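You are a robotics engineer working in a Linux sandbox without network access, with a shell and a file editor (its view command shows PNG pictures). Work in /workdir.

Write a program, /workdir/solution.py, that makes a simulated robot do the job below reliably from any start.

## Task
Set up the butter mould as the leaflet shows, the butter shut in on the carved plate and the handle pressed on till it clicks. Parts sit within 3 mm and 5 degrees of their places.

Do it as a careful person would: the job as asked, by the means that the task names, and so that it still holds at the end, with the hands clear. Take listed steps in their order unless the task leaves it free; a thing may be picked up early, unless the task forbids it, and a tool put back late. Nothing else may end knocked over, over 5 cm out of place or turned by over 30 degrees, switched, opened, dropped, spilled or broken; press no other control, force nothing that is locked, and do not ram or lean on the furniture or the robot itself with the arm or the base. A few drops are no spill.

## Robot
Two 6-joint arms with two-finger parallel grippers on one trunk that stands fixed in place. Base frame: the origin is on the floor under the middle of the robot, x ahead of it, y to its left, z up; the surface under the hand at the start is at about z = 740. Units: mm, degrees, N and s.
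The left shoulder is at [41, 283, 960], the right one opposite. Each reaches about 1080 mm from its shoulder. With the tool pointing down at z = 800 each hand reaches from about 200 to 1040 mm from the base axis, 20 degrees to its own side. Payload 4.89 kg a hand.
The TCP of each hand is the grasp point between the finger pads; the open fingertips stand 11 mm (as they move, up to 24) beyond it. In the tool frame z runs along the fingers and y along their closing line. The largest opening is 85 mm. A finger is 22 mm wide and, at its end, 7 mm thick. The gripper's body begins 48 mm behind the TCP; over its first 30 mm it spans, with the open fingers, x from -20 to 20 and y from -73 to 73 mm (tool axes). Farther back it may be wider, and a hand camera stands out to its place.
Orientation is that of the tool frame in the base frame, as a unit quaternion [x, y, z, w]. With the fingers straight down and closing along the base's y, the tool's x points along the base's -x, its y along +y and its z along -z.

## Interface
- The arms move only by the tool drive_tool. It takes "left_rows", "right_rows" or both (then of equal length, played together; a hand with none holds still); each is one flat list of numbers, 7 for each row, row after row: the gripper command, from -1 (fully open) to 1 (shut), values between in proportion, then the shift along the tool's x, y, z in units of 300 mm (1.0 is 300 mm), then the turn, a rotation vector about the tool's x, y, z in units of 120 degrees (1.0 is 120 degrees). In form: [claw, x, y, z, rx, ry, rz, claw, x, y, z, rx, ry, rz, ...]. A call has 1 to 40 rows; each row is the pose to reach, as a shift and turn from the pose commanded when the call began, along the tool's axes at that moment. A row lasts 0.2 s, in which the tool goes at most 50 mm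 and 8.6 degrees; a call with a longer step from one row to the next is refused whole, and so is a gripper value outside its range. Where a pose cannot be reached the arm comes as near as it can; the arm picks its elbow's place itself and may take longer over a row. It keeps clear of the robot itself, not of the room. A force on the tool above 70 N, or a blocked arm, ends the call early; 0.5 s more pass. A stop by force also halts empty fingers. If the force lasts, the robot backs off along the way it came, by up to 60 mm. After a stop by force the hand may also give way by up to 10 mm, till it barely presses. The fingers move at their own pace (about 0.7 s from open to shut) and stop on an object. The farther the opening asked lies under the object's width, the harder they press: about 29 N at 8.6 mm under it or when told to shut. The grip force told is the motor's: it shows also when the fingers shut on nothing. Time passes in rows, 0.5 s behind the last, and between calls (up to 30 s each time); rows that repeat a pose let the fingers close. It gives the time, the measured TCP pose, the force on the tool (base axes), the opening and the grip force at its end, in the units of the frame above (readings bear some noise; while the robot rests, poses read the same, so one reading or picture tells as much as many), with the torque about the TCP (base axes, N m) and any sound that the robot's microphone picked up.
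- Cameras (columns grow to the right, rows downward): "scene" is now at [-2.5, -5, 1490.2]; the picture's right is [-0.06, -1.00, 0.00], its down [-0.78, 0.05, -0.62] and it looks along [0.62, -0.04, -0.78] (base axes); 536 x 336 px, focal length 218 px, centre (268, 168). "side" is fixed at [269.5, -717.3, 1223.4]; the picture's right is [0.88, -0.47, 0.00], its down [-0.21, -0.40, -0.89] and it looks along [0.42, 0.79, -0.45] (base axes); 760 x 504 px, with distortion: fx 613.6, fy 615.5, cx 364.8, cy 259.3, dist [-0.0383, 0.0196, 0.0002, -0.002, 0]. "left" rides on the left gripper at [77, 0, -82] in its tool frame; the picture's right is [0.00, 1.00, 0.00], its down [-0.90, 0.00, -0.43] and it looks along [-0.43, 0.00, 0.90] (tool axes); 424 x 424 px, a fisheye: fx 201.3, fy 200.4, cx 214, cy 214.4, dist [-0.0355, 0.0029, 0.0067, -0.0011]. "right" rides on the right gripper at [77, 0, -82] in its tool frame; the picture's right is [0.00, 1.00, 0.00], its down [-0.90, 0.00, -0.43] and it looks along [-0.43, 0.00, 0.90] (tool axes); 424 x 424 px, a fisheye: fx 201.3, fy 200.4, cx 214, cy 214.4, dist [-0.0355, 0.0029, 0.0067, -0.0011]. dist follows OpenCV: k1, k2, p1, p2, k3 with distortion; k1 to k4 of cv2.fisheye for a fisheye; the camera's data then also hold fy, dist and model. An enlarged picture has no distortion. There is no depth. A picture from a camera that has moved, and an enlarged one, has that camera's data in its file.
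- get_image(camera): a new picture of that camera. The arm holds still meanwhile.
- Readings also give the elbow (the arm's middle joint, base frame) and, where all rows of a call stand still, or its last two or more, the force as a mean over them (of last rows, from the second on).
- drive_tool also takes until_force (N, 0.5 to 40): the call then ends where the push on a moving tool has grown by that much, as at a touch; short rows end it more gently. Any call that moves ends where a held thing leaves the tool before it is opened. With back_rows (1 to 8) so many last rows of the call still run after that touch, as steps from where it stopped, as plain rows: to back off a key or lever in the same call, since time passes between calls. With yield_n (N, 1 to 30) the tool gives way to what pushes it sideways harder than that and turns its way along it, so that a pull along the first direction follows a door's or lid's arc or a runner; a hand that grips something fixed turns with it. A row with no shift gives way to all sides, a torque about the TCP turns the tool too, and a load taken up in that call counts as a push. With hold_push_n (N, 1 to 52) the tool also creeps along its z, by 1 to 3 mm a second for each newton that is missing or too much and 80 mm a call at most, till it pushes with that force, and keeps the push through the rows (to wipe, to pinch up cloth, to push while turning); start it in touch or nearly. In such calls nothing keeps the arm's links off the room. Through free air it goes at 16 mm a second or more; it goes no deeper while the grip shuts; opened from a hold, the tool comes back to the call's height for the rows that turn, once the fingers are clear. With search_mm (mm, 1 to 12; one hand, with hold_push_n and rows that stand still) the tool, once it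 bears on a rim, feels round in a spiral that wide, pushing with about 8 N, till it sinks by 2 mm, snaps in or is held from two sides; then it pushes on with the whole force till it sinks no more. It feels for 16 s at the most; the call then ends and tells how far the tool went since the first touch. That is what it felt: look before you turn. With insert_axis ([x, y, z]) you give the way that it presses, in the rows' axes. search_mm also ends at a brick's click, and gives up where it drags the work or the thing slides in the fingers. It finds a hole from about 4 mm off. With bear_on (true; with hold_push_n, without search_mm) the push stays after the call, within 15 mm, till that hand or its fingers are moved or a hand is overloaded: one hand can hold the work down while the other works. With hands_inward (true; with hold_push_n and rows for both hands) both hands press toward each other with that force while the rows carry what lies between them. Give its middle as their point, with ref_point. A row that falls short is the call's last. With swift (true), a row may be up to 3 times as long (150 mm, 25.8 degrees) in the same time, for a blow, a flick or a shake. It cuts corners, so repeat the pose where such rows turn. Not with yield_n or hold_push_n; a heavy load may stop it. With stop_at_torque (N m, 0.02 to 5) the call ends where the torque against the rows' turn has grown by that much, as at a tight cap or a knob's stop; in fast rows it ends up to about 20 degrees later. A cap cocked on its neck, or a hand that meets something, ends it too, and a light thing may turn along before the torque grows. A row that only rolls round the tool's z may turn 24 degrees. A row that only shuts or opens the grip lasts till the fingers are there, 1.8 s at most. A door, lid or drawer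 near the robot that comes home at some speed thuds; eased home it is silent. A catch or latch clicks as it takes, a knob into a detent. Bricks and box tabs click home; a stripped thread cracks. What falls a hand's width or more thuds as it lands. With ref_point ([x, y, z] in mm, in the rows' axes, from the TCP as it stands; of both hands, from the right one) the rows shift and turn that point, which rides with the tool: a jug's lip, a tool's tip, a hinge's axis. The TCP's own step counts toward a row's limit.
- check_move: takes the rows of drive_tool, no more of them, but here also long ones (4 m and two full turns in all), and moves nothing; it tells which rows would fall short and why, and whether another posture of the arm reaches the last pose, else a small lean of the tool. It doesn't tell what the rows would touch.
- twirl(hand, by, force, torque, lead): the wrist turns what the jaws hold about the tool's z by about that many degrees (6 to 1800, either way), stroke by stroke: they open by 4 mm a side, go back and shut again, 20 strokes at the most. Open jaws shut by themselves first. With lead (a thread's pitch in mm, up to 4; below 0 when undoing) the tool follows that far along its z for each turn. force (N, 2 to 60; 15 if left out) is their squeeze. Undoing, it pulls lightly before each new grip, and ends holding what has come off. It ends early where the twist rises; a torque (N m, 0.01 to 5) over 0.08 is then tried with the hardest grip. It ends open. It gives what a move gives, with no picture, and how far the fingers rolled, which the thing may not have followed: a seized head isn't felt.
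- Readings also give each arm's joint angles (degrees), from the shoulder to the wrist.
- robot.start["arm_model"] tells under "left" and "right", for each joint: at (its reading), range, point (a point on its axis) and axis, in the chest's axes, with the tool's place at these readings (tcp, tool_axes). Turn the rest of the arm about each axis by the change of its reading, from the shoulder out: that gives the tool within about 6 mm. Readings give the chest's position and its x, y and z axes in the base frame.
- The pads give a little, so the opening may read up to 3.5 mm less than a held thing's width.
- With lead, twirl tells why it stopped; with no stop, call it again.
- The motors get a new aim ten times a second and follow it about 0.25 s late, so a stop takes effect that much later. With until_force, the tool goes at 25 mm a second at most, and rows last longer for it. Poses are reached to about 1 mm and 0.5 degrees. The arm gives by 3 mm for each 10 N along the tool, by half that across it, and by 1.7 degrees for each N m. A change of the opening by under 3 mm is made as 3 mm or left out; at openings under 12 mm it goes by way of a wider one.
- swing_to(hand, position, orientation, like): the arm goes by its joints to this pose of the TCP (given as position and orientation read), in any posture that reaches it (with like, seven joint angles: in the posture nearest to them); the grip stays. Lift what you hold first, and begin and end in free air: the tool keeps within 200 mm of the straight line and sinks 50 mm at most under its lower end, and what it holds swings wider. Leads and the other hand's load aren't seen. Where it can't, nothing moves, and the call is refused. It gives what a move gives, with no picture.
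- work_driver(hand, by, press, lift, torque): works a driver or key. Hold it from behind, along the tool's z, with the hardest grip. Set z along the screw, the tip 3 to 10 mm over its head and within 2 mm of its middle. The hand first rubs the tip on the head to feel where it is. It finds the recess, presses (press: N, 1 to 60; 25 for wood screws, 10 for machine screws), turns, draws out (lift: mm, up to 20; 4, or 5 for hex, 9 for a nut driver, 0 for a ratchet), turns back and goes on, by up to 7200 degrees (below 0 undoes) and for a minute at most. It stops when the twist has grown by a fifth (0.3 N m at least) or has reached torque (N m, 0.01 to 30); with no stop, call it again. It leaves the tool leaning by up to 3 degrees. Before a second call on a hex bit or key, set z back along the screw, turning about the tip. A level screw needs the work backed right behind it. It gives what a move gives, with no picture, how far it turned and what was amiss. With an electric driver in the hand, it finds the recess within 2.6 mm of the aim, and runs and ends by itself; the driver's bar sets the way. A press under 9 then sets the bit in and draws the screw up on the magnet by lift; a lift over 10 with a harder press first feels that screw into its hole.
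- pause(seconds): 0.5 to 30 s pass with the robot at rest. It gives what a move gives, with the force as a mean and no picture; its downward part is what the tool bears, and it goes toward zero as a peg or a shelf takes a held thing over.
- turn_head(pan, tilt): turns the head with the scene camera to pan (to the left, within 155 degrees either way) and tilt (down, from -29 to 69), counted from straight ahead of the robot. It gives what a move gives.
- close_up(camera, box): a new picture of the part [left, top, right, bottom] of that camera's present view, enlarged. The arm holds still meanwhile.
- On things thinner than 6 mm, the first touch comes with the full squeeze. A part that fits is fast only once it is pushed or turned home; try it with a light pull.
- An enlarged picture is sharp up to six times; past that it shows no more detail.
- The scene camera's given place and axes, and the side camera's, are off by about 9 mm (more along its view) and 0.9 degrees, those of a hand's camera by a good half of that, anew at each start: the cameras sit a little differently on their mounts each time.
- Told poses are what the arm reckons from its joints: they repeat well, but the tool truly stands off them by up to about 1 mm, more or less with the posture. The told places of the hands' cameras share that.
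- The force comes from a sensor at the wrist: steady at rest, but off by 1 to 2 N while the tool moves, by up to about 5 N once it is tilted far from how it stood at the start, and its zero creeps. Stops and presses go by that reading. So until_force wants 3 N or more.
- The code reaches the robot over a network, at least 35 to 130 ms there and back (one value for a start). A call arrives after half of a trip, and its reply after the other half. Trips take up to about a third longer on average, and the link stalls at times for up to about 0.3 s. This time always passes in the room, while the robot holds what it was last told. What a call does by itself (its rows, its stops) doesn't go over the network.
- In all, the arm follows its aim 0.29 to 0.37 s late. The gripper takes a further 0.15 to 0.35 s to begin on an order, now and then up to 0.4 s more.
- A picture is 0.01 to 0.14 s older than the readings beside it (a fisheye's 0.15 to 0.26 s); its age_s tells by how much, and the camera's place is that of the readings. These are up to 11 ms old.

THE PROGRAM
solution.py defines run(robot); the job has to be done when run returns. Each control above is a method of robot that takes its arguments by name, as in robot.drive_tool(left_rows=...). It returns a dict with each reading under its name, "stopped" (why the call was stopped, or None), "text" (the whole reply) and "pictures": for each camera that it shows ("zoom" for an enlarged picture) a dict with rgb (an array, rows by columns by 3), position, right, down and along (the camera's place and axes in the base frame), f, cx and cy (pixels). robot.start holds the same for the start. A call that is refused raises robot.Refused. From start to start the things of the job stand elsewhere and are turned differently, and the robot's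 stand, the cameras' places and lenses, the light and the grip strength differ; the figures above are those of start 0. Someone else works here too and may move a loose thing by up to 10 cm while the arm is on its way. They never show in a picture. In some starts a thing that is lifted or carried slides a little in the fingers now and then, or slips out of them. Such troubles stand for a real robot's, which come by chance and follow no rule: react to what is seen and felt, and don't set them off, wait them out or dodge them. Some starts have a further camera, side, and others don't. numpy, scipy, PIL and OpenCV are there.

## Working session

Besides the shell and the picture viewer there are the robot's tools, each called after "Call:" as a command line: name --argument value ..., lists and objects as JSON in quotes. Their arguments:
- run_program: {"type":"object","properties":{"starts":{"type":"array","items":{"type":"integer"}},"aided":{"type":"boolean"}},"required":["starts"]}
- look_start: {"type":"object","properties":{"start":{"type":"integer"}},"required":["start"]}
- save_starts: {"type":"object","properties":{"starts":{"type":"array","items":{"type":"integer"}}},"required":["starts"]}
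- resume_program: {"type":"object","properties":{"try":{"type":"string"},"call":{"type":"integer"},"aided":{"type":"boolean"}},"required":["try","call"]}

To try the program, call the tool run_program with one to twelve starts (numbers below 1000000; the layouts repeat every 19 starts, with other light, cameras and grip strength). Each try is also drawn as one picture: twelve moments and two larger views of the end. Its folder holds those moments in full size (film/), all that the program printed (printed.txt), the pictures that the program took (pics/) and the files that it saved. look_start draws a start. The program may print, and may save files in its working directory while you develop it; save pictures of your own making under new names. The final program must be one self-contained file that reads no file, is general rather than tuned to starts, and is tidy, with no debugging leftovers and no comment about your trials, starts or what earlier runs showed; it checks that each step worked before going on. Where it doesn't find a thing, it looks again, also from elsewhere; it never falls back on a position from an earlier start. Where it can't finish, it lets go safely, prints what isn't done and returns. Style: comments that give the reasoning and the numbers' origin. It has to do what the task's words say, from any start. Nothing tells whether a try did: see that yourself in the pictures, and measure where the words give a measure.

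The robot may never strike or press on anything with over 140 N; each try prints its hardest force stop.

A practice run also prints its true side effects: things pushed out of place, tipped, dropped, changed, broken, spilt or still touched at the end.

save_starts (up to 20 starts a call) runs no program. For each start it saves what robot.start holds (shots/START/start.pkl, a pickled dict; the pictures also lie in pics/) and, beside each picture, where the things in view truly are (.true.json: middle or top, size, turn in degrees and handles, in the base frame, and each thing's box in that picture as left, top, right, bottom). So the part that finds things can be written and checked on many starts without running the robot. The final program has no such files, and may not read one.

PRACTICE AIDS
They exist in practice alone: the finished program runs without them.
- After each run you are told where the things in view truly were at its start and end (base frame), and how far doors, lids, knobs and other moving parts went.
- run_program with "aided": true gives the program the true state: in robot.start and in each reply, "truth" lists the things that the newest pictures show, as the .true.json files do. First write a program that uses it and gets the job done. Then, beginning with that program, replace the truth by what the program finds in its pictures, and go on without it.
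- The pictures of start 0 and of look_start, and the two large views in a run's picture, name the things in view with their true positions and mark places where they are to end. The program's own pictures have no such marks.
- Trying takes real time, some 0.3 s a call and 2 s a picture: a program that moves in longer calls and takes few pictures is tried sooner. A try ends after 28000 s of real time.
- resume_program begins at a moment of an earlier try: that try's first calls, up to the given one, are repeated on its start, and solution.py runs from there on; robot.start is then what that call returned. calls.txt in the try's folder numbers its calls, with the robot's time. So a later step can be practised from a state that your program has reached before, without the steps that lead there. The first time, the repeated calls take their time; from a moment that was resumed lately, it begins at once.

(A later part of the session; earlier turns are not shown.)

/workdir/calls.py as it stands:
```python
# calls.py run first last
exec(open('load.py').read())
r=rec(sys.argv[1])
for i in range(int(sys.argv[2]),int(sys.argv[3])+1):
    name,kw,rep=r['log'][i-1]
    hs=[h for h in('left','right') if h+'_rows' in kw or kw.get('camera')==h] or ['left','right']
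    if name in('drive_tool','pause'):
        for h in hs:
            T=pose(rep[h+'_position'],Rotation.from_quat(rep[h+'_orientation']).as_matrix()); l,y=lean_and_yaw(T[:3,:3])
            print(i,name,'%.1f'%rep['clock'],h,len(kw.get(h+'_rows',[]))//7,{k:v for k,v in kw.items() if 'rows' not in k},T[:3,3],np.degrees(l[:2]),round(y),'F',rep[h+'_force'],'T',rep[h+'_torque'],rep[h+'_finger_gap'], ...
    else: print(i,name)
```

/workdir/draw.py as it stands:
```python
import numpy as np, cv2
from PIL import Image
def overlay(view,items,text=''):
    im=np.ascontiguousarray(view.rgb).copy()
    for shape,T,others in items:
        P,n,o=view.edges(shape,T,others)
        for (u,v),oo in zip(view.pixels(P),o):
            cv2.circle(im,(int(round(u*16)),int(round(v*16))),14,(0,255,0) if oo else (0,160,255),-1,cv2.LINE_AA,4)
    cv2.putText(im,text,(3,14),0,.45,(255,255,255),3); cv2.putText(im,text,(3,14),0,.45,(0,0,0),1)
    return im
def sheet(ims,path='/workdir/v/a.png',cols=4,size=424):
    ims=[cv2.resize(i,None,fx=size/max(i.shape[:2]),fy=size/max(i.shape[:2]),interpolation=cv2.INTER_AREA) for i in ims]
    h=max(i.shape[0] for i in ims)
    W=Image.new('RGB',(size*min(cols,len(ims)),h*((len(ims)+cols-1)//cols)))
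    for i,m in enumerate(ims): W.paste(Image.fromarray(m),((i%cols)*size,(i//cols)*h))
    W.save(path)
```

```bash
cd /workdir && cat src/g_work.py; cat devrun.py; cat exp11.py; cat exp9.py
```

```text
# ---------------------------------------------------------------- the job

# A long side has half a mm of play lengthwise. If one corner catches the groove's end, it turns in the fingers
# and jams. So it dips the other corner in first, slides that to its end of the groove, and only then comes level.
CORNER = pose((-75, 0, -34))
DIP = [CORNER @ pose((along, 0, up), turn(Y, -tilt)) @ inv(CORNER)
       for along, up, tilt in ((4, 15, 4), (4, 5, 4), (-2, 5, 4), (-2, 5, 0), (0, 4, 0))]


class Job(Workplace):
    """Puts the parts in their seats, in the leaflet's order."""

    clicked = False

    def seat_of(self, part):
        """In the base frame. The presser has 1 mm of play, and the handle has to follow it."""
        if part.kind is PRESSER_HANDLE:
            presser = self.parts[self.parts.index(part) - 1]
            return moved(self.slab @ part.seat, (presser.T - self.slab @ presser.seat)[:3, 3] * (1, 1, 0))
        return self.slab @ part.seat

    def in_seat(self, part, higher=0.0, wider=0.0):
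        """Within the task's 3 mm and 5 degrees; the pictures tell this to about 0.5 mm."""
        seat = self.slab @ part.seat
        x, y, z = (part.T - seat)[:3, 3]
        if part.kind.soft:
            # Between the walls only the butter's top shows well. Any way but flat on the plate, that is 11 mm higher.
            z = apply(part.T, BUTTER.hull)[:, 2].max() - apply(seat, BUTTER.hull)[:, 2].max()
            return np.hypot(x, y) < 7 and -7 < z < 6 + higher
        return np.hypot(x, y) < 3 + wider and -3 < z < 3 + higher and part.kind.degrees(part.T, seat) < 5

    def planner(self, part):
        return Planner(part.kind, part.T, self.seat_of(part), Room(self.things(part)), self.free_spots(part))

    def plan(self, part):
        transfers = self.planner(part).transfers(self.hands_for(part.T[:3, 3]))
        for transfer in itertools.islice((transfer for transfer in transfers if part.untried(transfer.pick)), 40):
            self.call_out(transfer.hand)
            if transfer.hand.can_follow(backed(transfer.pick, APPROACH), transfer.pick):
                return transfer
        return None

    def shove(self, part):
        """Pushes a part that is hemmed in, or out of reach, with shut fingers to where it can be taken."""
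        for hand, start, shift in self.planner(part).shoves(self.hands_for(part.T[:3, 3])):
            if part.untried(start):
                hand.asked = 0
                part.missed += (start,)
                self.travel(hand, backed(start, APPROACH))
                # No part takes more than 2 N to slide.
                if not hand.feel(start, moved(start, shift + 12 * unit(shift)), newtons=5):
                    part.T = moved(part.T, shift)
                return hand.go(backed(moved(hand.aim, -3 * unit(shift)), APPROACH))
        raise Trouble(f"there is no way to take the {part.kind.name}")

    # ---- taking

    def pick_up(self, part, transfer):
        hand, kind, others = transfer.hand, part.kind, self.things(part)
        hand.asked, part.T = transfer.opening, transfer.pick @ transfer.held
        part.missed += (transfer.pick,)
        self.travel(hand, backed(transfer.pick, APPROACH))
        # The last look is by the hand that grips, and shows whether the part has been moved meanwhile.
        views = [hand.view(kind.shape.around(part.T, 10))]
        T = fit(views, kind.shape, part.T, others, (2, 2, 1, 1, 1, 0.01 if kind.round else 1.5), 4, np.eye(3))
        if certainty(views, kind, T, others) < 0.85:
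            raise Trouble(f"the {kind.name} is no longer where it was")
        part.T, part.home, pick = T, T, T @ inv(transfer.held)
        if hand.feel(backed(pick, APPROACH - 8), pick, newtons=8, step=5):
            if apart(hand.pose, pick)[0] > 3:
                raise Trouble(f"the fingers met something on their way to the {kind.name}")
            hand.go(backed(hand.aim, 3), rest=False)
        hand.width = transfer.width
        if kind.soft:
            hand.grip_softly(transfer.span)
        else:
            hand.grip(max(0, transfer.width - 10))       # the squeeze is at its full from 8.6 mm under the width
        if not hand.holds() or hand.gap > transfer.span + 3:
            raise Trouble(f"the fingers did not close on the {kind.name} as they should")
        hand.load, hand.held, part.missed = part, transfer.held, ()
        hand.go(moved(hand.aim, LIFT * Z), step=12)
        self.sight_load(hand, transfer.roll)

    def sight_load(self, hand, roll=0):
        """Finds how the part sits in the fingers. Between the pads it can only slide and turn in their plane,
        unless they met it askew by this roll, which their squeeze may have undone."""
        part, kind = hand.load, hand.load.kind
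        shape, others = kind.shape, self.things(part)
        if kind.soft and abs(hand.gap - 45) < 4:
            shape = butter(hand.gap)         # it is as narrow as the fingers squeeze it
        views = [hand.view(shape.around(hand.pose @ hand.held, 15))]
        tool, (place, R) = hand.pose, (hand.held[:3, 3], hand.held[:3, :3])
        starts = (tool @ pose(R=turn(Y, pitch)) @ pose(place, turn(X, share * roll) @ R)
                  for pitch in (0, -4, 4, -8, 8, -13, 13, -19, 19) for share in ((0, 0.5, 1) if roll else (0,)))
        slid = sorted((slide(views, shape, T, others, tool[:3, [0, 2]].T, 14) for T in starts), key=lambda s: -s[0])
        freedom = (5, 0.7, 5, 1, 6, 1) if abs(R[1]).max() > 0.997 and not roll else (5, 3, 5, 8, 6, 3)
        fits = [fit(views, shape, T, others, freedom, 3, tool[:3, :3])
                for T in (tool @ hand.held, *(T for _, T in slid[:5]))]
        # A slide is the exception, a turn all the more, so they have to show in edges and colour.
        T = max(fits, key=lambda T: evidence(views, shape, T, others)[1] + 60 * colour_match(views, kind, T, others)
                - np.dot((0.3, 1), apart(T, tool @ hand.held)))
        if support(views, shape, T, others) < 0.45:
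            raise Trouble(f"the {kind.name} is not in the fingers as it was")
        part.T, hand.held = T, inv(tool) @ T

    # ---- setting down

    def carry(self, hand, to_seat, up):
        """Takes the load to over its seat or a free spot, and gives the pose that it is to have there."""
        part, kind, planner = hand.load, hand.load.kind, self.planner(hand.load)
        goals = planner.goals(hand, to_seat, up, hand.held, hand.gap, hand.aim, SLACK)
        if not to_seat:
            # Best is a pose from which the next step can be taken, and no use the one that it came from.
            goals = [T for T in itertools.islice(goals, 24) if not kind.alike(T, part.home, 30, 20)]
            goals = itertools.chain((T for T in goals if planner.leads_on(T, self.hands, False)), goals)
        for goal in goals:
            above = moved(goal @ inv(hand.held), (to_seat * kind.entry + HOVER) * Z)
            if to_seat or hand.can_follow(above):
                self.travel(hand, above)
                return goal
        raise Trouble(f"the {kind.name} can't be set down as it is held")

    def set_down(self, hand, up):
        """Sets the load on a free spot, with this side up."""
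        part, goal = hand.load, self.carry(hand, False, up)
        with suppress(Trouble):
            self.sight_load(hand)
        place = goal @ inv(hand.held)
        fall = self.planner(part).fall(place, hand.gap, 3 * SLACK) or 0
        # Butter would be dented by a push that the wrist can feel, so it goes by sight alone.
        hand.feel(moved(place, (fall + (0.5 if part.kind.soft else -3)) * Z), newtons=4)
        part.T = goal
        hand.let_go()

    def insert(self, hand, up):
        """Lowers the load into its seat by sight, and tries again from just above if it stops short."""
        part, kind = hand.load, hand.load.kind
        way_round = inv(self.seat_of(part)) @ self.carry(hand, True, up)

        def sight():
            """The tool's pose with the part in its seat."""
            self.sight_load(hand)
            self.sight_slab(hand, [hand.view(SLAB.around(self.slab, 6))], self.things())
            return self.seat_of(part) @ way_round @ inv(hand.held)

        place = sight()
        # Slots and chamfers catch a part from 2 mm off, so these nudges cover errors of twice that.
        for nudge in ((0, 0, 0), (0, 0, 0), (1.5, 1.5, 0), (-1.5, -1.5, 0), (1.5, -1.5, 0), (-1.5, 1.5, 0)):
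            above = moved(place, (kind.entry + 6) * Z)
            hand.go(moved(hand.aim, max(0, above[2, 3] - hand.aim[2, 3]) * Z), above, step=15)
            place = moved(sight(), nudge)
            fall = self.planner(part).fall(place, hand.gap, kind.fall + SLACK)
            if fall is None:
                break
            way = ([place @ hand.held @ T @ inv(hand.held) for T in DIP] if kind is LONG_SIDE
                   else [moved(place, (kind.entry + 3) * Z)])
            # The butter and what goes on top of it are only laid down; the rest is pushed home.
            hand.feel(*way, moved(place, (fall if kind.fall else -2.5) * Z),
                      newtons=4 if kind.fall or kind.round else 10)
            place = sight()
            # The handle's bore is too close a fit for the arm. Once it is on the peg's chamfer, it finds its own way.
            if self.in_seat(part, higher=11.5 if kind.round else fall):
                part.T = self.seat_of(part) @ way_round
                return hand.let_go()
        raise Trouble(f"the {kind.name} did not go into its seat")

    def recover(self):
        """After a trouble: sets down what is still held, and takes the hand back into free air."""
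        hand = self.busy
        if hand is None:
            return
        with suppress(Trouble):
            if hand.load:
                hand.go(moved(hand.aim, HOVER * Z), step=15)
                self.set_down(hand, resting_side(hand.load.kind, hand.load.T[2, :3]))
                return
        with suppress(Trouble):
            if hand.load:
                hand.feel(moved(hand.aim, ((self.slab - hand.aim)[2, 3] + TABLE_Z) * Z), newtons=4)
        with suppress(Trouble):
            hand.let_go()

    # ---- the whole

    def put_in(self, part):
        """Looks, takes and sets down, till the part is seen in its seat. An overturned wall needs four rounds."""
        part.done = False
        for _ in range(16):
            try:
                if not self.slab_seen:
                    self.follow_slab()
                if not self.find(part):
                    break
                # Before it clicks, the handle stands 1.5 mm higher on its peg, and the presser is yet to be centred.
                if self.in_seat(part, higher=1.5 * part.kind.round, wider=2 * part.kind.round):
                    part.T, part.done = self.seat_of(part) if part.kind.soft else part.T, True
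                    return
                if transfer := self.plan(part):
                    self.pick_up(part, transfer)
                    (self.insert if transfer.to_seat else self.set_down)(transfer.hand, transfer.up)
                else:
                    self.shove(part)
            except Trouble as trouble:
                print(f"Looking again, as {trouble}.")
                self.recover()
        raise Trouble(f"the {part.kind.name} could not be put in its seat")

    def press(self, handle):
        """The click takes 17 N. Butter gives way to that slowly, so the press is a short one with shut fingers.

        The arm gives 3 mm for each 10 N and lags its aim, hence the depth that is asked."""
        above = pose(handle.T[:3, 3] + (21 + tip_reach(0) + 12) * Z, DOWN)
        hand = self.hands_for(above[:3, 3])[0]
        hand.asked = 0
        self.travel(hand, above)
        for depth in (18, 21, 24):
            if not hand.feel(moved(above, -18 * Z), newtons=3, step=2):
                break
            hand.settle()
            touch = moved(above, (hand.pose - above)[2, 3] * Z)
            hand.drive([moved(touch, -depth * Z)] * 2 + [moved(touch, Z)] * 3)
            self.clicked = "snap" in hand.reply["text"]
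            hand.go(above, step=15)
            if self.clicked:
                return
        raise Trouble("the handle did not click")

    def square_up(self):
        """The butter lands with a bounce, and may then keep the walls leaning by 2 degrees. Closing the fingers on
        the long sides, to 1 mm under the 68 that these span, stands them upright and centres what is between them."""
        hand = self.hands_for(self.slab[:3, 3])[0]
        self.call_out(hand)
        # The fingertips reach 7 mm down the walls, which leaves the palm 6 mm above the handle.
        place = pose((0, 0, 56 - 7 + tip_reach(67)), tool_down(np.copysign(90, yaw_of(hand.aim))))
        hand.asked = 67 + RELEASE
        self.travel(hand, backed(self.slab @ place, APPROACH))
        self.sight_slab(hand, [hand.view(SLAB.around(self.slab, 6))], self.things())
        if not hand.feel(self.slab @ place, newtons=4):
            hand.grip(67)
        hand.let_go()

    def astray(self):
        """The parts that are put in and in sight, but no longer in their seats."""
        views = self.look(apply(self.slab, (0, 0, 45)), 80, BEARINGS)
        with suppress(Trouble):
            self.sight_slab(self.busy, views, self.things())
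        astray = []
        for part in self.parts:
            if part.done and part.kind not in (CARVED_PLATE, BUTTER_PAT):
                shape, others = part.kind.shape, self.things(part)
                part.T = fit(views, shape, part.T, others, (2, 2, 2, 2, 2, 2), 3)
                if support(views, shape, part.T, others) < 0.4 or not self.in_seat(part):
                    astray.append(part)
        return astray

    def work(self):
        for hand in self.hands:
            self.park(hand)
        self.find_slab()
        self.take_stock()
        for part in self.parts:
            if part.kind is BUTTER_PAT:
                # This is the last moment at which a wall can still be put right.
                for wall in self.astray():
                    self.put_in(wall)
            if part.kind is MOULD_PRESSER:
                self.square_up()
            self.put_in(part)
        self.press(self.parts[-1])
        self.square_up()
        for part in self.astray():
            part.done = False

    def finish(self):
        """Leaves the hands empty and clear, and tells what is not done."""
        if self.busy:
            if self.busy.load:
                self.recover()
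            with suppress(Trouble):
                self.park(self.busy)
        undone = [f"the {part.kind.name} is not in its seat" for part in self.parts if not part.done]
        undone += [] if self.clicked else ["the handle is not pressed on"]
        print(f"Not done: {'; '.join(undone)}." if undone else "The mould is set up and the handle has clicked.")


def run(robot):
    job = Job(robot)
    try:
        job.work()
    except (Trouble, robot.Refused) as trouble:
        print(f"Stopping, as {trouble}.")
    job.finish()
def eul(T): return np.r_[T[:3,3],Rotation.from_matrix(T[:3,:3]).as_euler('xyz',degrees=True)]
def fmt(T): return 'None' if T is None else '['+' '.join('%.1f'%v for v in eul(T))+']'
np.set_printoptions(precision=2,suppress=True,linewidth=200)
import time, traceback
_view=Hand.view
def view(self,*a,**k):
    v=_view(self,*a,**k); self.robot.marks.append(dict(tag=self.robot.tag,call=len(self.robot.log),camera=v.camera,tool=v.hand[0][1],gap=self.gap,white=self.white,name=self.name,held=self.held,
        parts=[None if p.T is None else p.T.copy() for p in JOB[0].parts],slab=JOB[0].slab)); return v
Hand.view=view
JOB=[]; LAST={}
def _log(job,*a):
    r=job.robot
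    with open('log.txt','a') as f: print('%3d %5.0f'%(len(r.log),r.clock),*a,file=f)
def _wrap(name,after=None):
    f=getattr(Job,name)
    def g(self,*a,**k):
        old=self.robot.tag; self.robot.tag=old+'/'+name; t=time.process_time(); LAST.clear() if name in('inspect','sight_load','sight_slab') else 0
        try:
            out=f(self,*a,**k)
            if after: _log(self,name,after(self,out,*a),'cpu %.0f'%(time.process_time()-t))
            return out
        except Trouble as e:
            _log(self,name,'TROUBLE',e,_last()); NT[0]+=1
            if NT[0]>LIMIT: raise Enough()
            raise
        finally: self.robot.tag=old
    setattr(Job,name,g)
def _spy(name):
    f=globals()[name]
    def g(*a,**k):
        out=f(*a,**k); LAST[name[:3]]=round(float(out),2); return out
    globals()[name]=g
_spy('support'); _spy('colour_match')
_cm=colour_match
def colour_match(views,kind,T,others=()):
    LAST['_']=(views,kind,T,others); return _cm(views,kind,T,others)
def _last():
    d=dict(LAST)
    if '_' in d:
        views,kind,T,o=d.pop('_'); P=apply(T,kind.shape.core); c=[]
        for v in views:
            Q=P[v.shows(P,o)]
            if len(Q): c+=list(np.log(sample(blur(v.rgb.astype(np.float32),1),v.pixels(Q)[None])[0]/v.white+.01))
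        if c:
            c=np.array(c); d['rgb']=' '.join('%.2f'%x for x in np.percentile(np.c_[c[:,0]-c[:,1],c[:,2]-c[:,1],c[:,1]],[15,85],axis=0).T.ravel())
    return d
class Enough(Exception): pass
NT=[0]; LIMIT=5
def _rel(j,p): 
    if p.T is None: return 'None'
    e=inv(j.slab@p.seat)@p.T
    return 'seat'+fmt(e) if np.linalg.norm(e[:2,3])<25 else fmt(p.T)
_wrap('calibrate',lambda j,o,h:f'{h.name} {o} {fmt(inv(h.told_mount)@h.mount)} slab {fmt(j.slab)} white {h.white}')
def _stock(j,o):
    j.robot.marks.append(dict(tag='state',slab=j.slab,fixed=[j.fixed[BOARD],j.fixed[LEAFLET]]))
    return f'board {fmt(inv(j.slab)@j.fixed[BOARD])} leaflet {fmt(inv(j.slab)@j.fixed[LEAFLET])} '+' '.join(p.kind.name+fmt(p.T) for p in j.parts if p.kind not in(LONG_SIDE,SHORT_END))
_wrap('take_stock',_stock)
_wrap('inspect',lambda j,o,p,*a:f'{p.kind.name} {o} {_rel(j,p)} {_last()}')
_wrap('find'); _wrap('search',lambda j,o,p,*a:p.kind.name+' '.join(fmt(T) for T in o[:3])); _wrap('follow_slab',lambda j,o:fmt(j.slab))
_wrap('shove',lambda j,o,p:fmt(p.T))
_wrap('plan',lambda j,t,p:t and f'{t.hand.name} seat={t.to_seat} up={t.up} roll={t.roll} w={t.width} open={t.opening} lean={angle(t.pick[:3,2],-Z):.0f} yaw={yaw_of(t.pick):.0f} held={fmt(t.held)}')
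_wrap('pick_up',lambda j,o,p,t:f'gap {t.hand.gap} {t.hand.squeeze} N')
_wrap('sight_load',lambda j,o,h,*a:f'held {fmt(h.held)} {_rel(j,h.load)} {_last()} F {h.reply[h.name+"_force"][2]} sq {h.squeeze}')
_wrap('sight_slab',lambda j,o,h,*a:f'{fmt(inv(h.slab)@j.slab)} {_last()}' )
_wrap('insert',lambda *a:''); _wrap('set_down',lambda *a:''); _wrap('recover',lambda *a:''); _wrap('press',lambda j,*a:j.clicked)
_wrap('astray',lambda j,o:[p.kind.name for p in o]+[_rel(j,p) for p in j.parts if p.done])
_wrap('square_up',lambda j,o:f'{j.busy.name}')
_init=Job.__init__
def init(self,robot): JOB[:]=[self]; _init(self,robot)
Job.__init__=init
_run=run
def run(robot):
    import harness
    robot=harness.Rec(robot); robot.tag=''
    try: (globals().get('job') or _run)(robot)
    except Enough: print('ENOUGH')
    except Exception: print(traceback.format_exc())
    robot.save()
# pushes the slab without telling the job
LIMIT=14
def push_slab(j,rng):
    others=[t for t in j.things() if t[0] not in (SLAB,BOARD,TABLE) and np.linalg.norm((t[1]-j.slab)[:2,3])>60]
    room=Room(j.things())
    for _ in range(200):
        k=rng.integers(4); way=j.slab[:3,:3]@[X,-X,Y,-Y][k]; half=[62.5,62.5,90,90][k]; d=rng.uniform(35,70); off=rng.uniform(-9,9)
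        if any(Room(others).touches(SLAB,moved(j.slab,s*d*way),4) for s in (.3,.6,1,1.15)): continue
        tip=j.slab[:3,3]-(half+22)*way+off*np.cross(Z,way)-16*Z
        start=pose(tip+24*Z,tool_down(0 if k<2 else 90))
        if any(room.touches(gripper(0),backed(start,b),2) for b in (0,25,50)): continue
        h=j.hands_for(tip)[0]; h.asked=0; j.travel(h,backed(start,60)); h.go(start,step=15)
        h.drive(line(start,moved(start,(d+11)*way),5)); h.drive(line(h.aim,moved(h.aim,-12*way),10)); h.drive(line(h.aim,backed(h.aim,120)))
        _log(j,'PUSHED',way*d,off); return
    _log(j,'NO PUSH')
def job(robot):
    j=Job(robot); rng=np.random.default_rng(int(abs(robot.start['left_position'][0]*10+robot.start['right_position'][1]*10)))
    when=[0,int(rng.choice([1,3,5,6]))]
    put=j.put_in
    def put_in(part):
        i=j.parts.index(part)
        if i in when: when.remove(i); push_slab(j,rng)
        put(part)
    j.put_in=put_in
    try: j.work()
    except Trouble as t: print('Stopping',t)
    j.finish()
# forced slips: each listed part is dropped once somewhere on its way
LIMIT=14
DROP=globals().get('DROP',[1,2,3,4]); UPTO=globals().get('UPTO',5)
_drive=Hand.drive; ARMED={}; RNG=[]
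def drive(self,poses,**options):
    part=self.load; j=JOB[0]
    if part and not options and j.parts.index(part) in DROP and self.robot.tag.endswith('insert') and ARMED.get(id(part),0)==0 and len(poses)>6:
        ARMED[id(part)]=1
        poses=(line(self.aim,poses[0])+poses[1:])[:-2]
        k=int(RNG[0].integers(0,max(1,len(poses)-1))); poses=poses[:k+3]
        n=next((i for i,T in enumerate(poses[:36]) if apart(self.aim,T)[1]>150),36)
        poses=poses[:n]; k=min(k,len(poses)-2)
        asked=self.asked; early=max(0,k-1)
        rows=self.rows(poses[:early]); self.asked=min(85,self.width+12); rows+=self.rows(poses[early:]+poses[-1:]*2)
        self.load=None; self.aim=poses[-1]; self.read(self.robot.drive_tool(**{self.name+'_rows':rows})); self.at_rest=False
        self.grip(asked); part.T=self.pose@self.held
        _log(j,'   FORCED DROP',part.kind.name,k,fmt(part.T))
        raise Trouble(f"the {part.kind.name} slipped out of the fingers")
    return _drive(self,poses,**options)
Hand.drive=drive
def job(robot):
    j=Job(robot); RNG.append(np.random.default_rng(int(abs(robot.start['left_position'][0]*10+robot.start['right_position'][1]*10))))
    if UPTO>=8: return _run(robot)
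    try:
        for h in j.hands: j.park(h)
        j.find_slab(); j.take_stock()
        for part in j.parts[:UPTO]: j.put_in(part)
        for wall in j.astray(): j.put_in(wall)
    except Trouble as t: print('Stopping',t)
    j.finish()
```

```bash
cd /workdir && python3 calls.py 042_start95 655 675; python3 calls.py 042_start105 112 135
```

```text
655 drive_tool 1022.0 left 14 {} [ 450.   399.7 1100.3] [-0.23 -0.  ] 0 F [-0.7, -0.5, -0.1] T [0.06, -0.09, 0.02] 85.0 0.1 
656 drive_tool 1025.7 right 15 {} [ 444.3 -267.2  884.2] [-14.54  -4.06] -75 F [0.6, -1.1, 0.4] T [0.13, 0.04, 0.01] 84.6 0.1 
657 close_up
658 drive_tool 1029.5 right 15 {} [ 447.2 -269.   883.6] [  0.21 -15.29] 0 F [0.1, -0.9, -0.3] T [0.14, 0.01, 0.02] 84.6 0.1 
659 close_up
660 drive_tool 1033.4 right 15 {} [ 449.4 -267.   883.3] [14.47 -3.99] 75 F [0.1, -0.2, 0.0] T [0.08, 0.04, -0.04] 84.6 0.0 
661 close_up
662 check_move
663 drive_tool 1039.0 right 7 {} [ 447.  -266.5  831.1] [0.24 0.4 ] 90 F [0.4, -0.4, 0.6] T [0.06, 0.05, -0.02] 68.6 0.0 
664 close_up
665 drive_tool 1042.5 right 13 {'until_force': 8} [ 446.9 -266.5  781.4] [-0.32  0.33] 90 F [0.5, -1.0, 0.5] T [0.14, 0.08, -0.01] 68.6 0.1 
666 drive_tool 1044.0 right 1 {} [ 446.9 -266.5  781.5] [-0.32  0.33] 90 F [0.5, -0.8, 1.0] T [0.13, 0.07, -0.01] 46.8 0.1 
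667 drive_tool 1045.8 right 1 {} [ 446.9 -266.6  780.6] [-0.32  0.49] 90 F [0.6, -0.7, 0.9] T [0.09, 0.08, -0.01] 52.3 0.0 stopped in row 1 (right hand): the held thing left the tool; the commanded pose is now the measured one
668 drive_tool 1046.8 right 1 {} [ 446.9 -266.6  780.7] [-0.32  0.49] 90 F [0.7, -0.7, 1.0] T [0.12, 0.1, 0.0] 42.5 0.0 
669 drive_tool 1048.1 right 1 {} [ 446.9 -266.6  780.8] [-0.32  0.49] 90 F [0.5, -0.6, 0.7] T [0.09, 0.07, -0.01] 56.6 0.0 
670 drive_tool 1049.6 right 4 {} [ 446.7 -266.8  830.9] [-0.32  0.33] 90 F [0.5, -0.3, -0.1] T [0.05, 0.06, -0.02] 56.6 0.0 
671 drive_tool 1054.3 right 20 {} [ 444.7 -266.9  877.3] [-12.6  -3.3] -53 F [1.1, -1.2, -0.2] T [0.12, 0.11, -0.03] 85.0 0.1 
672 drive_tool 1056.2 right 6 {} [ 443.4 -267.6  883.7] [-14.52  -3.66] -75 F [0.8, -0.6, -0.4] T [0.03, 0.07, -0.02] 85.0 0.1 
673 close_up
674 drive_tool 1060.0 right 15 {} [ 446.4 -269.5  884. ] [  0.21 -15.4 ] 0 F [0.6, -1.0, 0.1] T [0.15, 0.09, 0.01] 85.0 0.2 
675 close_up
112 drive_tool 298.4 left 15 {} [398.9 366.5 871. ] [14.5  -3.78] 75 F [-0.5, 0.2, 0.8] T [-0.04, -0.05, -0.02] 84.4 0.1 
113 close_up
114 drive_tool 304.7 left 15 {} [ 451.2  400.  1100. ] [0.   0.11] 0 F [-0.2, 0.2, 0.2] T [-0.04, -0.03, -0.03] 84.4 0.1 
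115 check_move
116 check_move
117 check_move
118 drive_tool 310.6 right 22 {} [387.3 367.8 821.3] [-0.35  0.23] 1 F [0.5, -0.2, 0.2] T [0.02, 0.07, 0.0] 70.4 0.0 
119 close_up
120 drive_tool 314.4 right 13 {'until_force': 8} [390.2 369.8 773.2] [-0.35  0.23] 1 F [0.3, -0.1, 0.3] T [0.01, 0.03, 0.0] 70.0 0.1 
121 drive_tool 316.0 right 1 {} [390.2 369.8 773.3] [-0.35  0.23] 1 F [0.5, -0.2, 0.5] T [0.0, 0.05, 0.01] 46.4 21.6 
122 drive_tool 318.0 right 6 {} [390.1 369.8 802.8] [-0.35  0.23] 1 F [0.0, -0.1, -0.5] T [0.0, 0.01, -0.01] 46.4 21.2 
123 close_up
124 drive_tool 320.6 right 20 {} [391.9 367.2 874.7] [-0.01  0.46] 1 F [0.0, 0.0, -0.6] T [0.0, 0.01, -0.01] 46.4 21.2 
125 drive_tool 321.6 right 5 {} [391.9 367.2 874.7] [-0.01  0.46] 1 F [0.4, 0.2, -0.9] T [-0.03, 0.07, -0.01] 46.4 21.3 
126 drive_tool 329.6 right 40 {'until_force': 4} [392.2 366.7 773.5] [-0.01  0.46] 1 F [0.4, 0.0, 0.9] T [-0.02, 0.0, 0.0] 46.4 21.1 stopped in row 36 (right hand): the force on the tool changed by as much as was asked; the commanded pose now lies on the row's line, as far along as the tool got
127 drive_tool 331.0 right 1 {} [392.2 366.7 773.5] [-0.01  0.46] 1 F [-0.2, -0.2, 0.2] T [0.01, -0.01, 0.0] 60.5 0.1 
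128 drive_tool 332.7 right 4 {} [392.1 367.1 823.3] [-0.01  0.46] 1 F [0.3, 0.1, -0.1] T [-0.02, 0.05, -0.02] 60.5 0.2 
129 drive_tool 334.4 right 15 {} [397.2 360.7 828.3] [-0.46  0.34] 0 F [0.4, 0.0, 0.1] T [-0.02, 0.06, -0.01] 85.1 0.0 
130 drive_tool 335.5 right 1 {} [397.2 360.7 828.3] [-0.46  0.34] 0 F [0.1, 0.1, 0.2] T [-0.05, 0.02, -0.01] 85.1 0.1 
131 drive_tool 336.7 right 4 {} [397.7 361.  850.6] [-0.46  0.34] 0 F [0.2, -0.2, 0.1] T [0.02, 0.03, -0.01] 85.1 0.0 
132 drive_tool 337.8 right 15 {} [397.7 361.  850.4] [-0.46  0.34] 0 F [0.4, -0.1, -0.3] T [0.0, 0.08, -0.01] 85.1 0.0 
133 drive_tool 338.8 right 1 {} [397.7 361.  850.5] [-0.46  0.34] 0 F [0.3, -0.2, -0.3] T [0.01, 0.06, -0.01] 85.1 0.0 
134 drive_tool 339.9 right 4 {} [397.7 361.  850.5] [-0.46  0.34] 0 F [0.3, -0.4, -0.3] T [0.04, 0.06, -0.01] 85.1 0.1 
135 drive_tool 340.9 right 15 {} [397.7 361.  850.5] [-0.46  0.34] 0 F [0.2, -0.4, -0.3] T [0.04, 0.03, -0.01] 85.1 0.1 
```

```bash
cd /workdir && cat calls.py; cat runs/042_start95/log.txt | tail -40 | cut -c1-260; sed -n 1,200p runs/042_start105/log.txt | cut -c1-240 | sed -n 8,50p
```

```text
# calls.py run first last
exec(open('load.py').read())
r=rec(sys.argv[1])
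for i in range(int(sys.argv[2]),int(sys.argv[3])+1):
    name,kw,rep=r['log'][i-1]
    hs=[h for h in('left','right') if h+'_rows' in kw or kw.get('camera')==h] or ['left','right']
    if name in('drive_tool','pause'):
        for h in hs:
            T=pose(rep[h+'_position'],Rotation.from_quat(rep[h+'_orientation']).as_matrix()); l,y=lean_and_yaw(T[:3,:3])
            print(i,name,'%.1f'%rep['clock'],h,len(kw.get(h+'_rows',[]))//7,{k:v for k,v in kw.items() if 'rows' not in k},T[:3,3],np.degrees(l[:2]),round(y),'F',rep[h+'_force'],'T',rep[h+'_torque'],rep[h+'_finger_gap'],rep[h+'_finger_force'],rep['stopped'] or '')
    else: print(i,name)
606   937 sight_load held [0.3 0.2 30.0 180.0 0.0 0.0] [557.2 -248.7 810.7 -0.4 0.2 179.9] {'col': 0.48, 'sup': 0.94, 'rgb': '0.12 0.39 -0.51 -0.07 -0.99 -0.60'} F -1.0 sq 29.9 cpu 1
606   937 pick_up gap 10.1 29.9 N cpu 1
608   941 sight_load held [-0.1 0.2 30.0 180.0 0.7 -0.0] seat[0.5 -0.1 77.7 -0.1 -0.5 -179.9] {'col': 0.45, 'sup': 0.91, 'rgb': '0.14 0.37 -0.44 -0.09 -0.72 -0.47'} F -0.2 sq 30.1 cpu 1
609   941 sight_slab [0.3 -0.3 0.0 -0.0 -0.0 -0.0] {'sup': 0.89} cpu 0
611   944 sight_load held [-0.3 0.4 30.2 180.0 0.5 -0.2] seat[0.6 0.0 62.1 0.1 0.2 -179.8] {'col': 0.48, 'sup': 0.9, 'rgb': '0.14 0.36 -0.45 -0.09 -0.75 -0.50'} F 0.1 sq 30.3 cpu 0
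612   944 sight_slab [0.2 -0.4 -0.0 -0.0 -0.0 -0.0] {'sup': 0.88} cpu 0
615   952 sight_load held [-0.2 0.2 30.1 179.9 0.4 0.0] seat[0.3 0.1 -0.2 -0.0 0.2 179.4] {'col': 0.55, 'sup': 0.98, 'rgb': '0.17 0.38 -0.46 -0.11 -0.74 -0.49'} F 6.1 sq 29.9 cpu 1
616   952 sight_slab [0.1 -0.2 -0.1 -0.0 -0.0 -0.0] {'sup': 0.88} cpu 0
618   956 insert  cpu 2
622   962 sight_slab [0.2 -0.2 -0.2 0.0 -0.0 0.0] {'sup': 0.9} cpu 0
622   962 inspect short end True seat[-1.6 0.2 -1.6 -0.3 2.3 179.4] {'sup': 0.9} cpu 1
627   973 inspect short end True [728.8 150.0 780.8 -0.3 -0.0 90.0] {'sup': 0.99, 'col': 1.0, 'rgb': '0.36 0.44 -0.54 -0.36 -0.82 -0.65'} cpu 0
628   973 plan left seat=True up=[0. 0. 1.] roll=0 w=10 open=34 lean=0 yaw=90 held=[0.0 0.0 29.9 180.0 0.0 180.0] cpu 0
634   984 sight_load held [-1.5 0.1 31.2 179.6 1.5 179.9] [728.3 150.8 808.9 -0.2 -1.5 90.1] {'col': 0.83, 'sup': 0.9, 'rgb': '0.37 0.40 -0.49 -0.35 -2.09 -0.77'} F -1.0 sq 29.6 cpu 1
634   984 pick_up gap 10.1 29.6 N cpu 1
636   989 sight_load held [-0.5 0.3 34.9 179.9 -0.3 -180.0] seat[-1.0 -0.2 74.1 0.5 1.8 0.0] {'col': 0.47, 'sup': 0.97, 'rgb': '0.13 0.38 -0.46 -0.08 -0.83 -0.53'} F -0.6 sq 29.8 cpu 1
637   989 sight_slab [0.2 -0.3 -0.0 0.0 -0.0 0.1] {'sup': 0.94} cpu 0
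639   992 sight_load held [-0.5 0.4 35.0 180.0 -0.3 180.0] seat[0.4 0.1 61.6 0.2 0.1 -0.1] {'col': 0.38, 'sup': 0.99, 'rgb': '0.14 0.39 -0.48 -0.09 -0.81 -0.51'} F -0.3 sq 29.7 cpu 1
640   992 sight_slab [0.2 -0.2 0.0 0.0 -0.0 0.1] {'sup': 0.95} cpu 0
643   999 sight_load held [-0.4 0.4 34.8 180.0 -0.2 180.0] seat[0.1 -0.4 -0.1 0.2 -0.4 -0.1] {'col': 0.47, 'sup': 1.0, 'rgb': '0.16 0.36 -0.42 -0.10 -0.88 -0.65'} F 5.8 sq 29.9 cpu 1
644   999 sight_slab [0.2 -0.5 0.0 0.0 -0.0 0.1] {'sup': 0.92} cpu 0
646  1004 insert  cpu 2
650  1010 sight_slab [0.1 -0.3 0.0 0.0 -0.0 0.0] {'sup': 0.87} cpu 0
650  1010 inspect short end True seat[-1.4 -0.4 -1.5 -0.1 -2.4 -0.0] {'sup': 0.87} cpu 1
654  1018 sight_slab [0.1 0.0 0.0 0.0 -0.0 0.0] {'sup': 0.92} cpu 0
654  1018 astray ['seat[0.5 -0.2 -0.7 -0.5 0.1 -0.2]', 'seat[-0.1 0.3 -0.2 0.4 0.1 -0.2]', 'seat[0.0 0.1 -2.3 -0.1 -0.0 -0.2]', 'seat[-1.3 0.3 -1.5 -0.1 2.5 179.8]', 'seat[-1.5 -0.3 -1.3 0.2 -2.4 0.0]'] cpu 1
661  1033 inspect butter True [447.0 -266.7 757.5 0.3 -0.1 89.8] {'sup': 1.0, 'col': 0.97, 'rgb': '0.07 0.09 -0.49 -0.38 -0.00 0.14'} cpu 1
662  1033 plan right seat=True up=[0. 0. 1.] roll=0 w=45 open=69 lean=0 yaw=90 held=[-0.0 0.0 23.7 180.0 0.0 180.0] cpu 3
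   [667] stopped in row 1 (right hand): the held thing left the tool
668  1047 pick_up TROUBLE the fingers did not close on the butter as they should {'sup': 1.0, 'col': 0.97, 'rgb': '0.07 0.09 -0.52 -0.42 -0.04 0.11'}
670  1050 recover  cpu 0
677  1064 search butter[448.1 -266.9 757.6 0.5 -0.6 89.7] cpu 9
677  1064 inspect butter True [448.1 -266.9 757.6 0.5 -0.6 89.7] {'sup': 0.78, 'col': 0.97, 'rgb': '0.07 0.09 -0.49 -0.38 -0.02 0.15'} cpu 9
678  1064 plan right seat=True up=[0. 0. 1.] roll=0 w=45 open=69 lean=1 yaw=-90 held=[0.0 0.0 23.7 180.0 0.0 0.0] cpu 1
684  1087 pick_up TROUBLE the fingers did not close on the butter as they should {'sup': 0.9, 'col': 0.96, 'rgb': '0.07 0.09 -0.51 -0.42 -0.15 0.03'}
686  1090 recover  cpu 0
692  1100 search butter[449.0 -267.0 757.7 -2.2 -0.2 89.5] cpu 10
692  1100 inspect butter True [449.0 -267.0 757.7 -2.2 -0.2 89.5] {'sup': 0.77, 'col': 0.96, 'rgb': '0.03 0.09 -0.49 -0.37 0.01 0.22'} cpu 10
693  1100 plan right seat=True up=[0. 0. 1.] roll=0 w=45 open=69 lean=12 yaw=89 held=[-0.0 0.0 25.7 180.0 12.0 180.0] cpu 5
698  1123 pick_up TROUBLE the fingers did not close on the butter as they should {'sup': 0.66, 'col': 0.99, 'rgb': '0.07 0.09 -0.51 -0.42 -0.08 0.02'}
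 52   137 pick_up gap 46.4 20.9 N cpu 1
 54   142 sight_load held [-0.3 0.3 23.9 -179.7 -0.4 -179.8] seat[0.2 -0.4 29.2 0.4 0.1 -0.0] {'col': 0.9, 'sup': 1.0, 'rgb': '0.36 0.47 -0.49 -0.41 -1.45 -0.63'} F -0.6 sq 21.2 cpu 1
 55   142 sight_slab TROUBLE the slab is not where it was {'sup': 0.31}
 55   142 insert TROUBLE the slab is not where it was {'sup': 0.31}
   [58] stopped in row 21 (right hand): the held thing left the tool
 58   152 set_down TROUBLE the carved plate slipped out of the fingers {'sup': 0.31}
 60   155 recover  cpu 2
 66   166 follow_slab [585.7 48.8 779.2 0.0 -0.0 -0.0] cpu 1
 73   183 search carved plate[385.7 272.0 748.4 -0.4 -0.3 -0.5] cpu 6
 82   213 inspect carved plate True [385.7 272.0 748.9 -0.2 -0.0 -0.6] {'sup': 0.95, 'col': 0.99, 'rgb': '0.35 0.42 -0.48 -0.37 -0.76 -0.49'} cpu 1
 83   213 plan left seat=True up=[0. 0. 1.] roll=0 w=46 open=70 lean=0 yaw=-1 held=[0.0 0.0 23.6 180.0 0.0 180.0] cpu 1
 85   219 pick_up TROUBLE the carved plate is no longer where it was {'sup': 0.04, 'col': 0.0, 'rgb': '0.16 0.19 -0.34 -0.30 -0.35 -0.23'}
 87   222 recover  cpu 0
 93   234 follow_slab [636.3 48.9 779.2 0.0 -0.0 -1.0] cpu 1
 98   247 search carved plate cpu 5
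 98   247 inspect carved plate False None {'sup': 0.0, 'col': 0.0, 'rgb': '0.15 0.19 -0.35 -0.29 -0.42 -0.21'} cpu 6
105   270 search carved plate[397.6 369.3 748.2 -3.3 -0.2 0.7] cpu 8
113   298 inspect carved plate True [398.1 369.1 749.4 -0.1 0.1 0.8] {'sup': 0.88, 'col': 0.99, 'rgb': '0.34 0.43 -0.49 -0.32 -0.88 -0.62'} cpu 1
117   305 plan right seat=True up=[0. 0. 1.] roll=0 w=46 open=70 lean=0 yaw=1 held=[-9.0 0.0 23.6 180.0 0.0 180.0] cpu 2
123   318 sight_load held [-8.3 0.0 24.2 -179.9 0.2 -179.8] [398.3 369.8 778.5 -0.2 -0.1 0.6] {'col': 0.65, 'sup': 1.0, 'rgb': '0.25 0.37 -0.35 -0.18 -0.92 -0.58'} F -0.5 sq 21.2 cpu 1
123   318 pick_up gap 46.4 21.2 N cpu 1
124   321 insert TROUBLE the right hand could not get to its place {'col': 0.65, 'sup': 1.0, 'rgb': '0.25 0.37 -0.35 -0.18 -0.92 -0.58'}
128   333 recover  cpu 0
129   334 follow_slab TROUBLE the right hand could not get to its place {'col': 0.65, 'sup': 1.0, 'rgb': '0.25 0.37 -0.35 -0.18 -0.92 -0.58'}
131   337 recover  cpu 0
132   338 follow_slab TROUBLE the right hand could not get to its place {'col': 0.65, 'sup': 1.0, 'rgb': '0.25 0.37 -0.35 -0.18 -0.92 -0.58'}
134   340 recover  cpu 0
135   341 follow_slab TROUBLE the right hand could not get to its place {'col': 0.65, 'sup': 1.0, 'rgb': '0.25 0.37 -0.35 -0.18 -0.92 -0.58'}
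137   343 recover  cpu 0
138   344 follow_slab TROUBLE the right hand could not get to its place {'col': 0.65, 'sup': 1.0, 'rgb': '0.25 0.37 -0.35 -0.18 -0.92 -0.58'}
140   346 recover  cpu 0
141   347 follow_slab TROUBLE the right hand could not get to its place {'col': 0.65, 'sup': 1.0, 'rgb': '0.25 0.37 -0.35 -0.18 -0.92 -0.58'}
143   349 recover  cpu 0
144   350 follow_slab TROUBLE the right hand could not get to its place {'col': 0.65, 'sup': 1.0, 'rgb': '0.25 0.37 -0.35 -0.18 -0.92 -0.58'}
146   352 recover  cpu 0
147   353 follow_slab TROUBLE the right hand could not get to its place {'col': 0.65, 'sup': 1.0, 'rgb': '0.25 0.37 -0.35 -0.18 -0.92 -0.58'}
149   356 recover  cpu 0
150   357 follow_slab TROUBLE the right hand could not get to its place {'col': 0.65, 'sup': 1.0, 'rgb': '0.25 0.37 -0.35 -0.18 -0.92 -0.58'}
152   359 recover  cpu 0
153   360 follow_slab TROUBLE the right hand could not get to its place {'col': 0.65, 'sup': 1.0, 'rgb': '0.25 0.37 -0.35 -0.18 -0.92 -0.58'}
155   362 recover  cpu 0
156   363 follow_slab TROUBLE the right hand could not get to its place {'col': 0.65, 'sup': 1.0, 'rgb': '0.25 0.37 -0.35 -0.18 -0.92 -0.58'}
```

```bash
cd /workdir && cat load.py
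```

```text
import pickle,time,glob,sys
for f in sorted(glob.glob('/workdir/src/*.py')): exec(open(f).read())
from draw import *
np.set_printoptions(precision=2,suppress=True,linewidth=200)
def eul(T): return np.r_[T[:3,3],Rotation.from_matrix(T[:3,:3]).as_euler('xyz',degrees=True)]
def rec(n): return pickle.load(open(sorted(glob.glob(f'/workdir/runs/{n}*/rec.pkl'))[0],'rb'))
def mview(r,m): return View(r['log'][m['call']-1][2]['pictures']['zoom'],m['camera'],[(gripper(round(m['gap']),False),m['tool'])],m['white'])
import json
def truth(s):
    d={}
    for f in glob.glob(f'/workdir/shots/{s%19}/pics/*.true.json'):
        j=json.load(open(f)); j=j if isinstance(j,list) else j.get('things',j)
        for t in j: d[t['name']]=t
    return d
NAMES={'carved plate':'carved plate','long side':'long mould side','short end':'short mould end','butter':'cold butter pat','presser':'mould presser','handle':'presser handle'}
def offline_job(r):
    j=Job.__new__(Job); j.parts=[Part(k,s) for k,s in STEPS]; j.busy=None
    j.furnish([m for m in r['marks'] if m['tag']=='state'][0]['slab'])
    return j
def job_at(r,call):
    j=offline_job(r); st=[m for m in r['marks'] if m['tag']=='state'][0]; j.fixed[BOARD],j.fixed[LEAFLET]=st['fixed']
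    j.fixed.update({rack: j.fixed[BOARD] @ T for rack, T in RACKS.items()})
    m=[m for m in r['marks'] if m.get('call')==call][0]
    for p,T in zip(j.parts,m['parts']): p.T=T
    j.slab=j.fixed[SLAB]=m['slab']
    return j
def views_at(r,*calls): return [mview(r,m) for m in r['marks'] if m.get('call') in calls]
def fmt(T): return 'None' if T is None else '['+' '.join('%.1f'%v for v in eul(T))+']'
```

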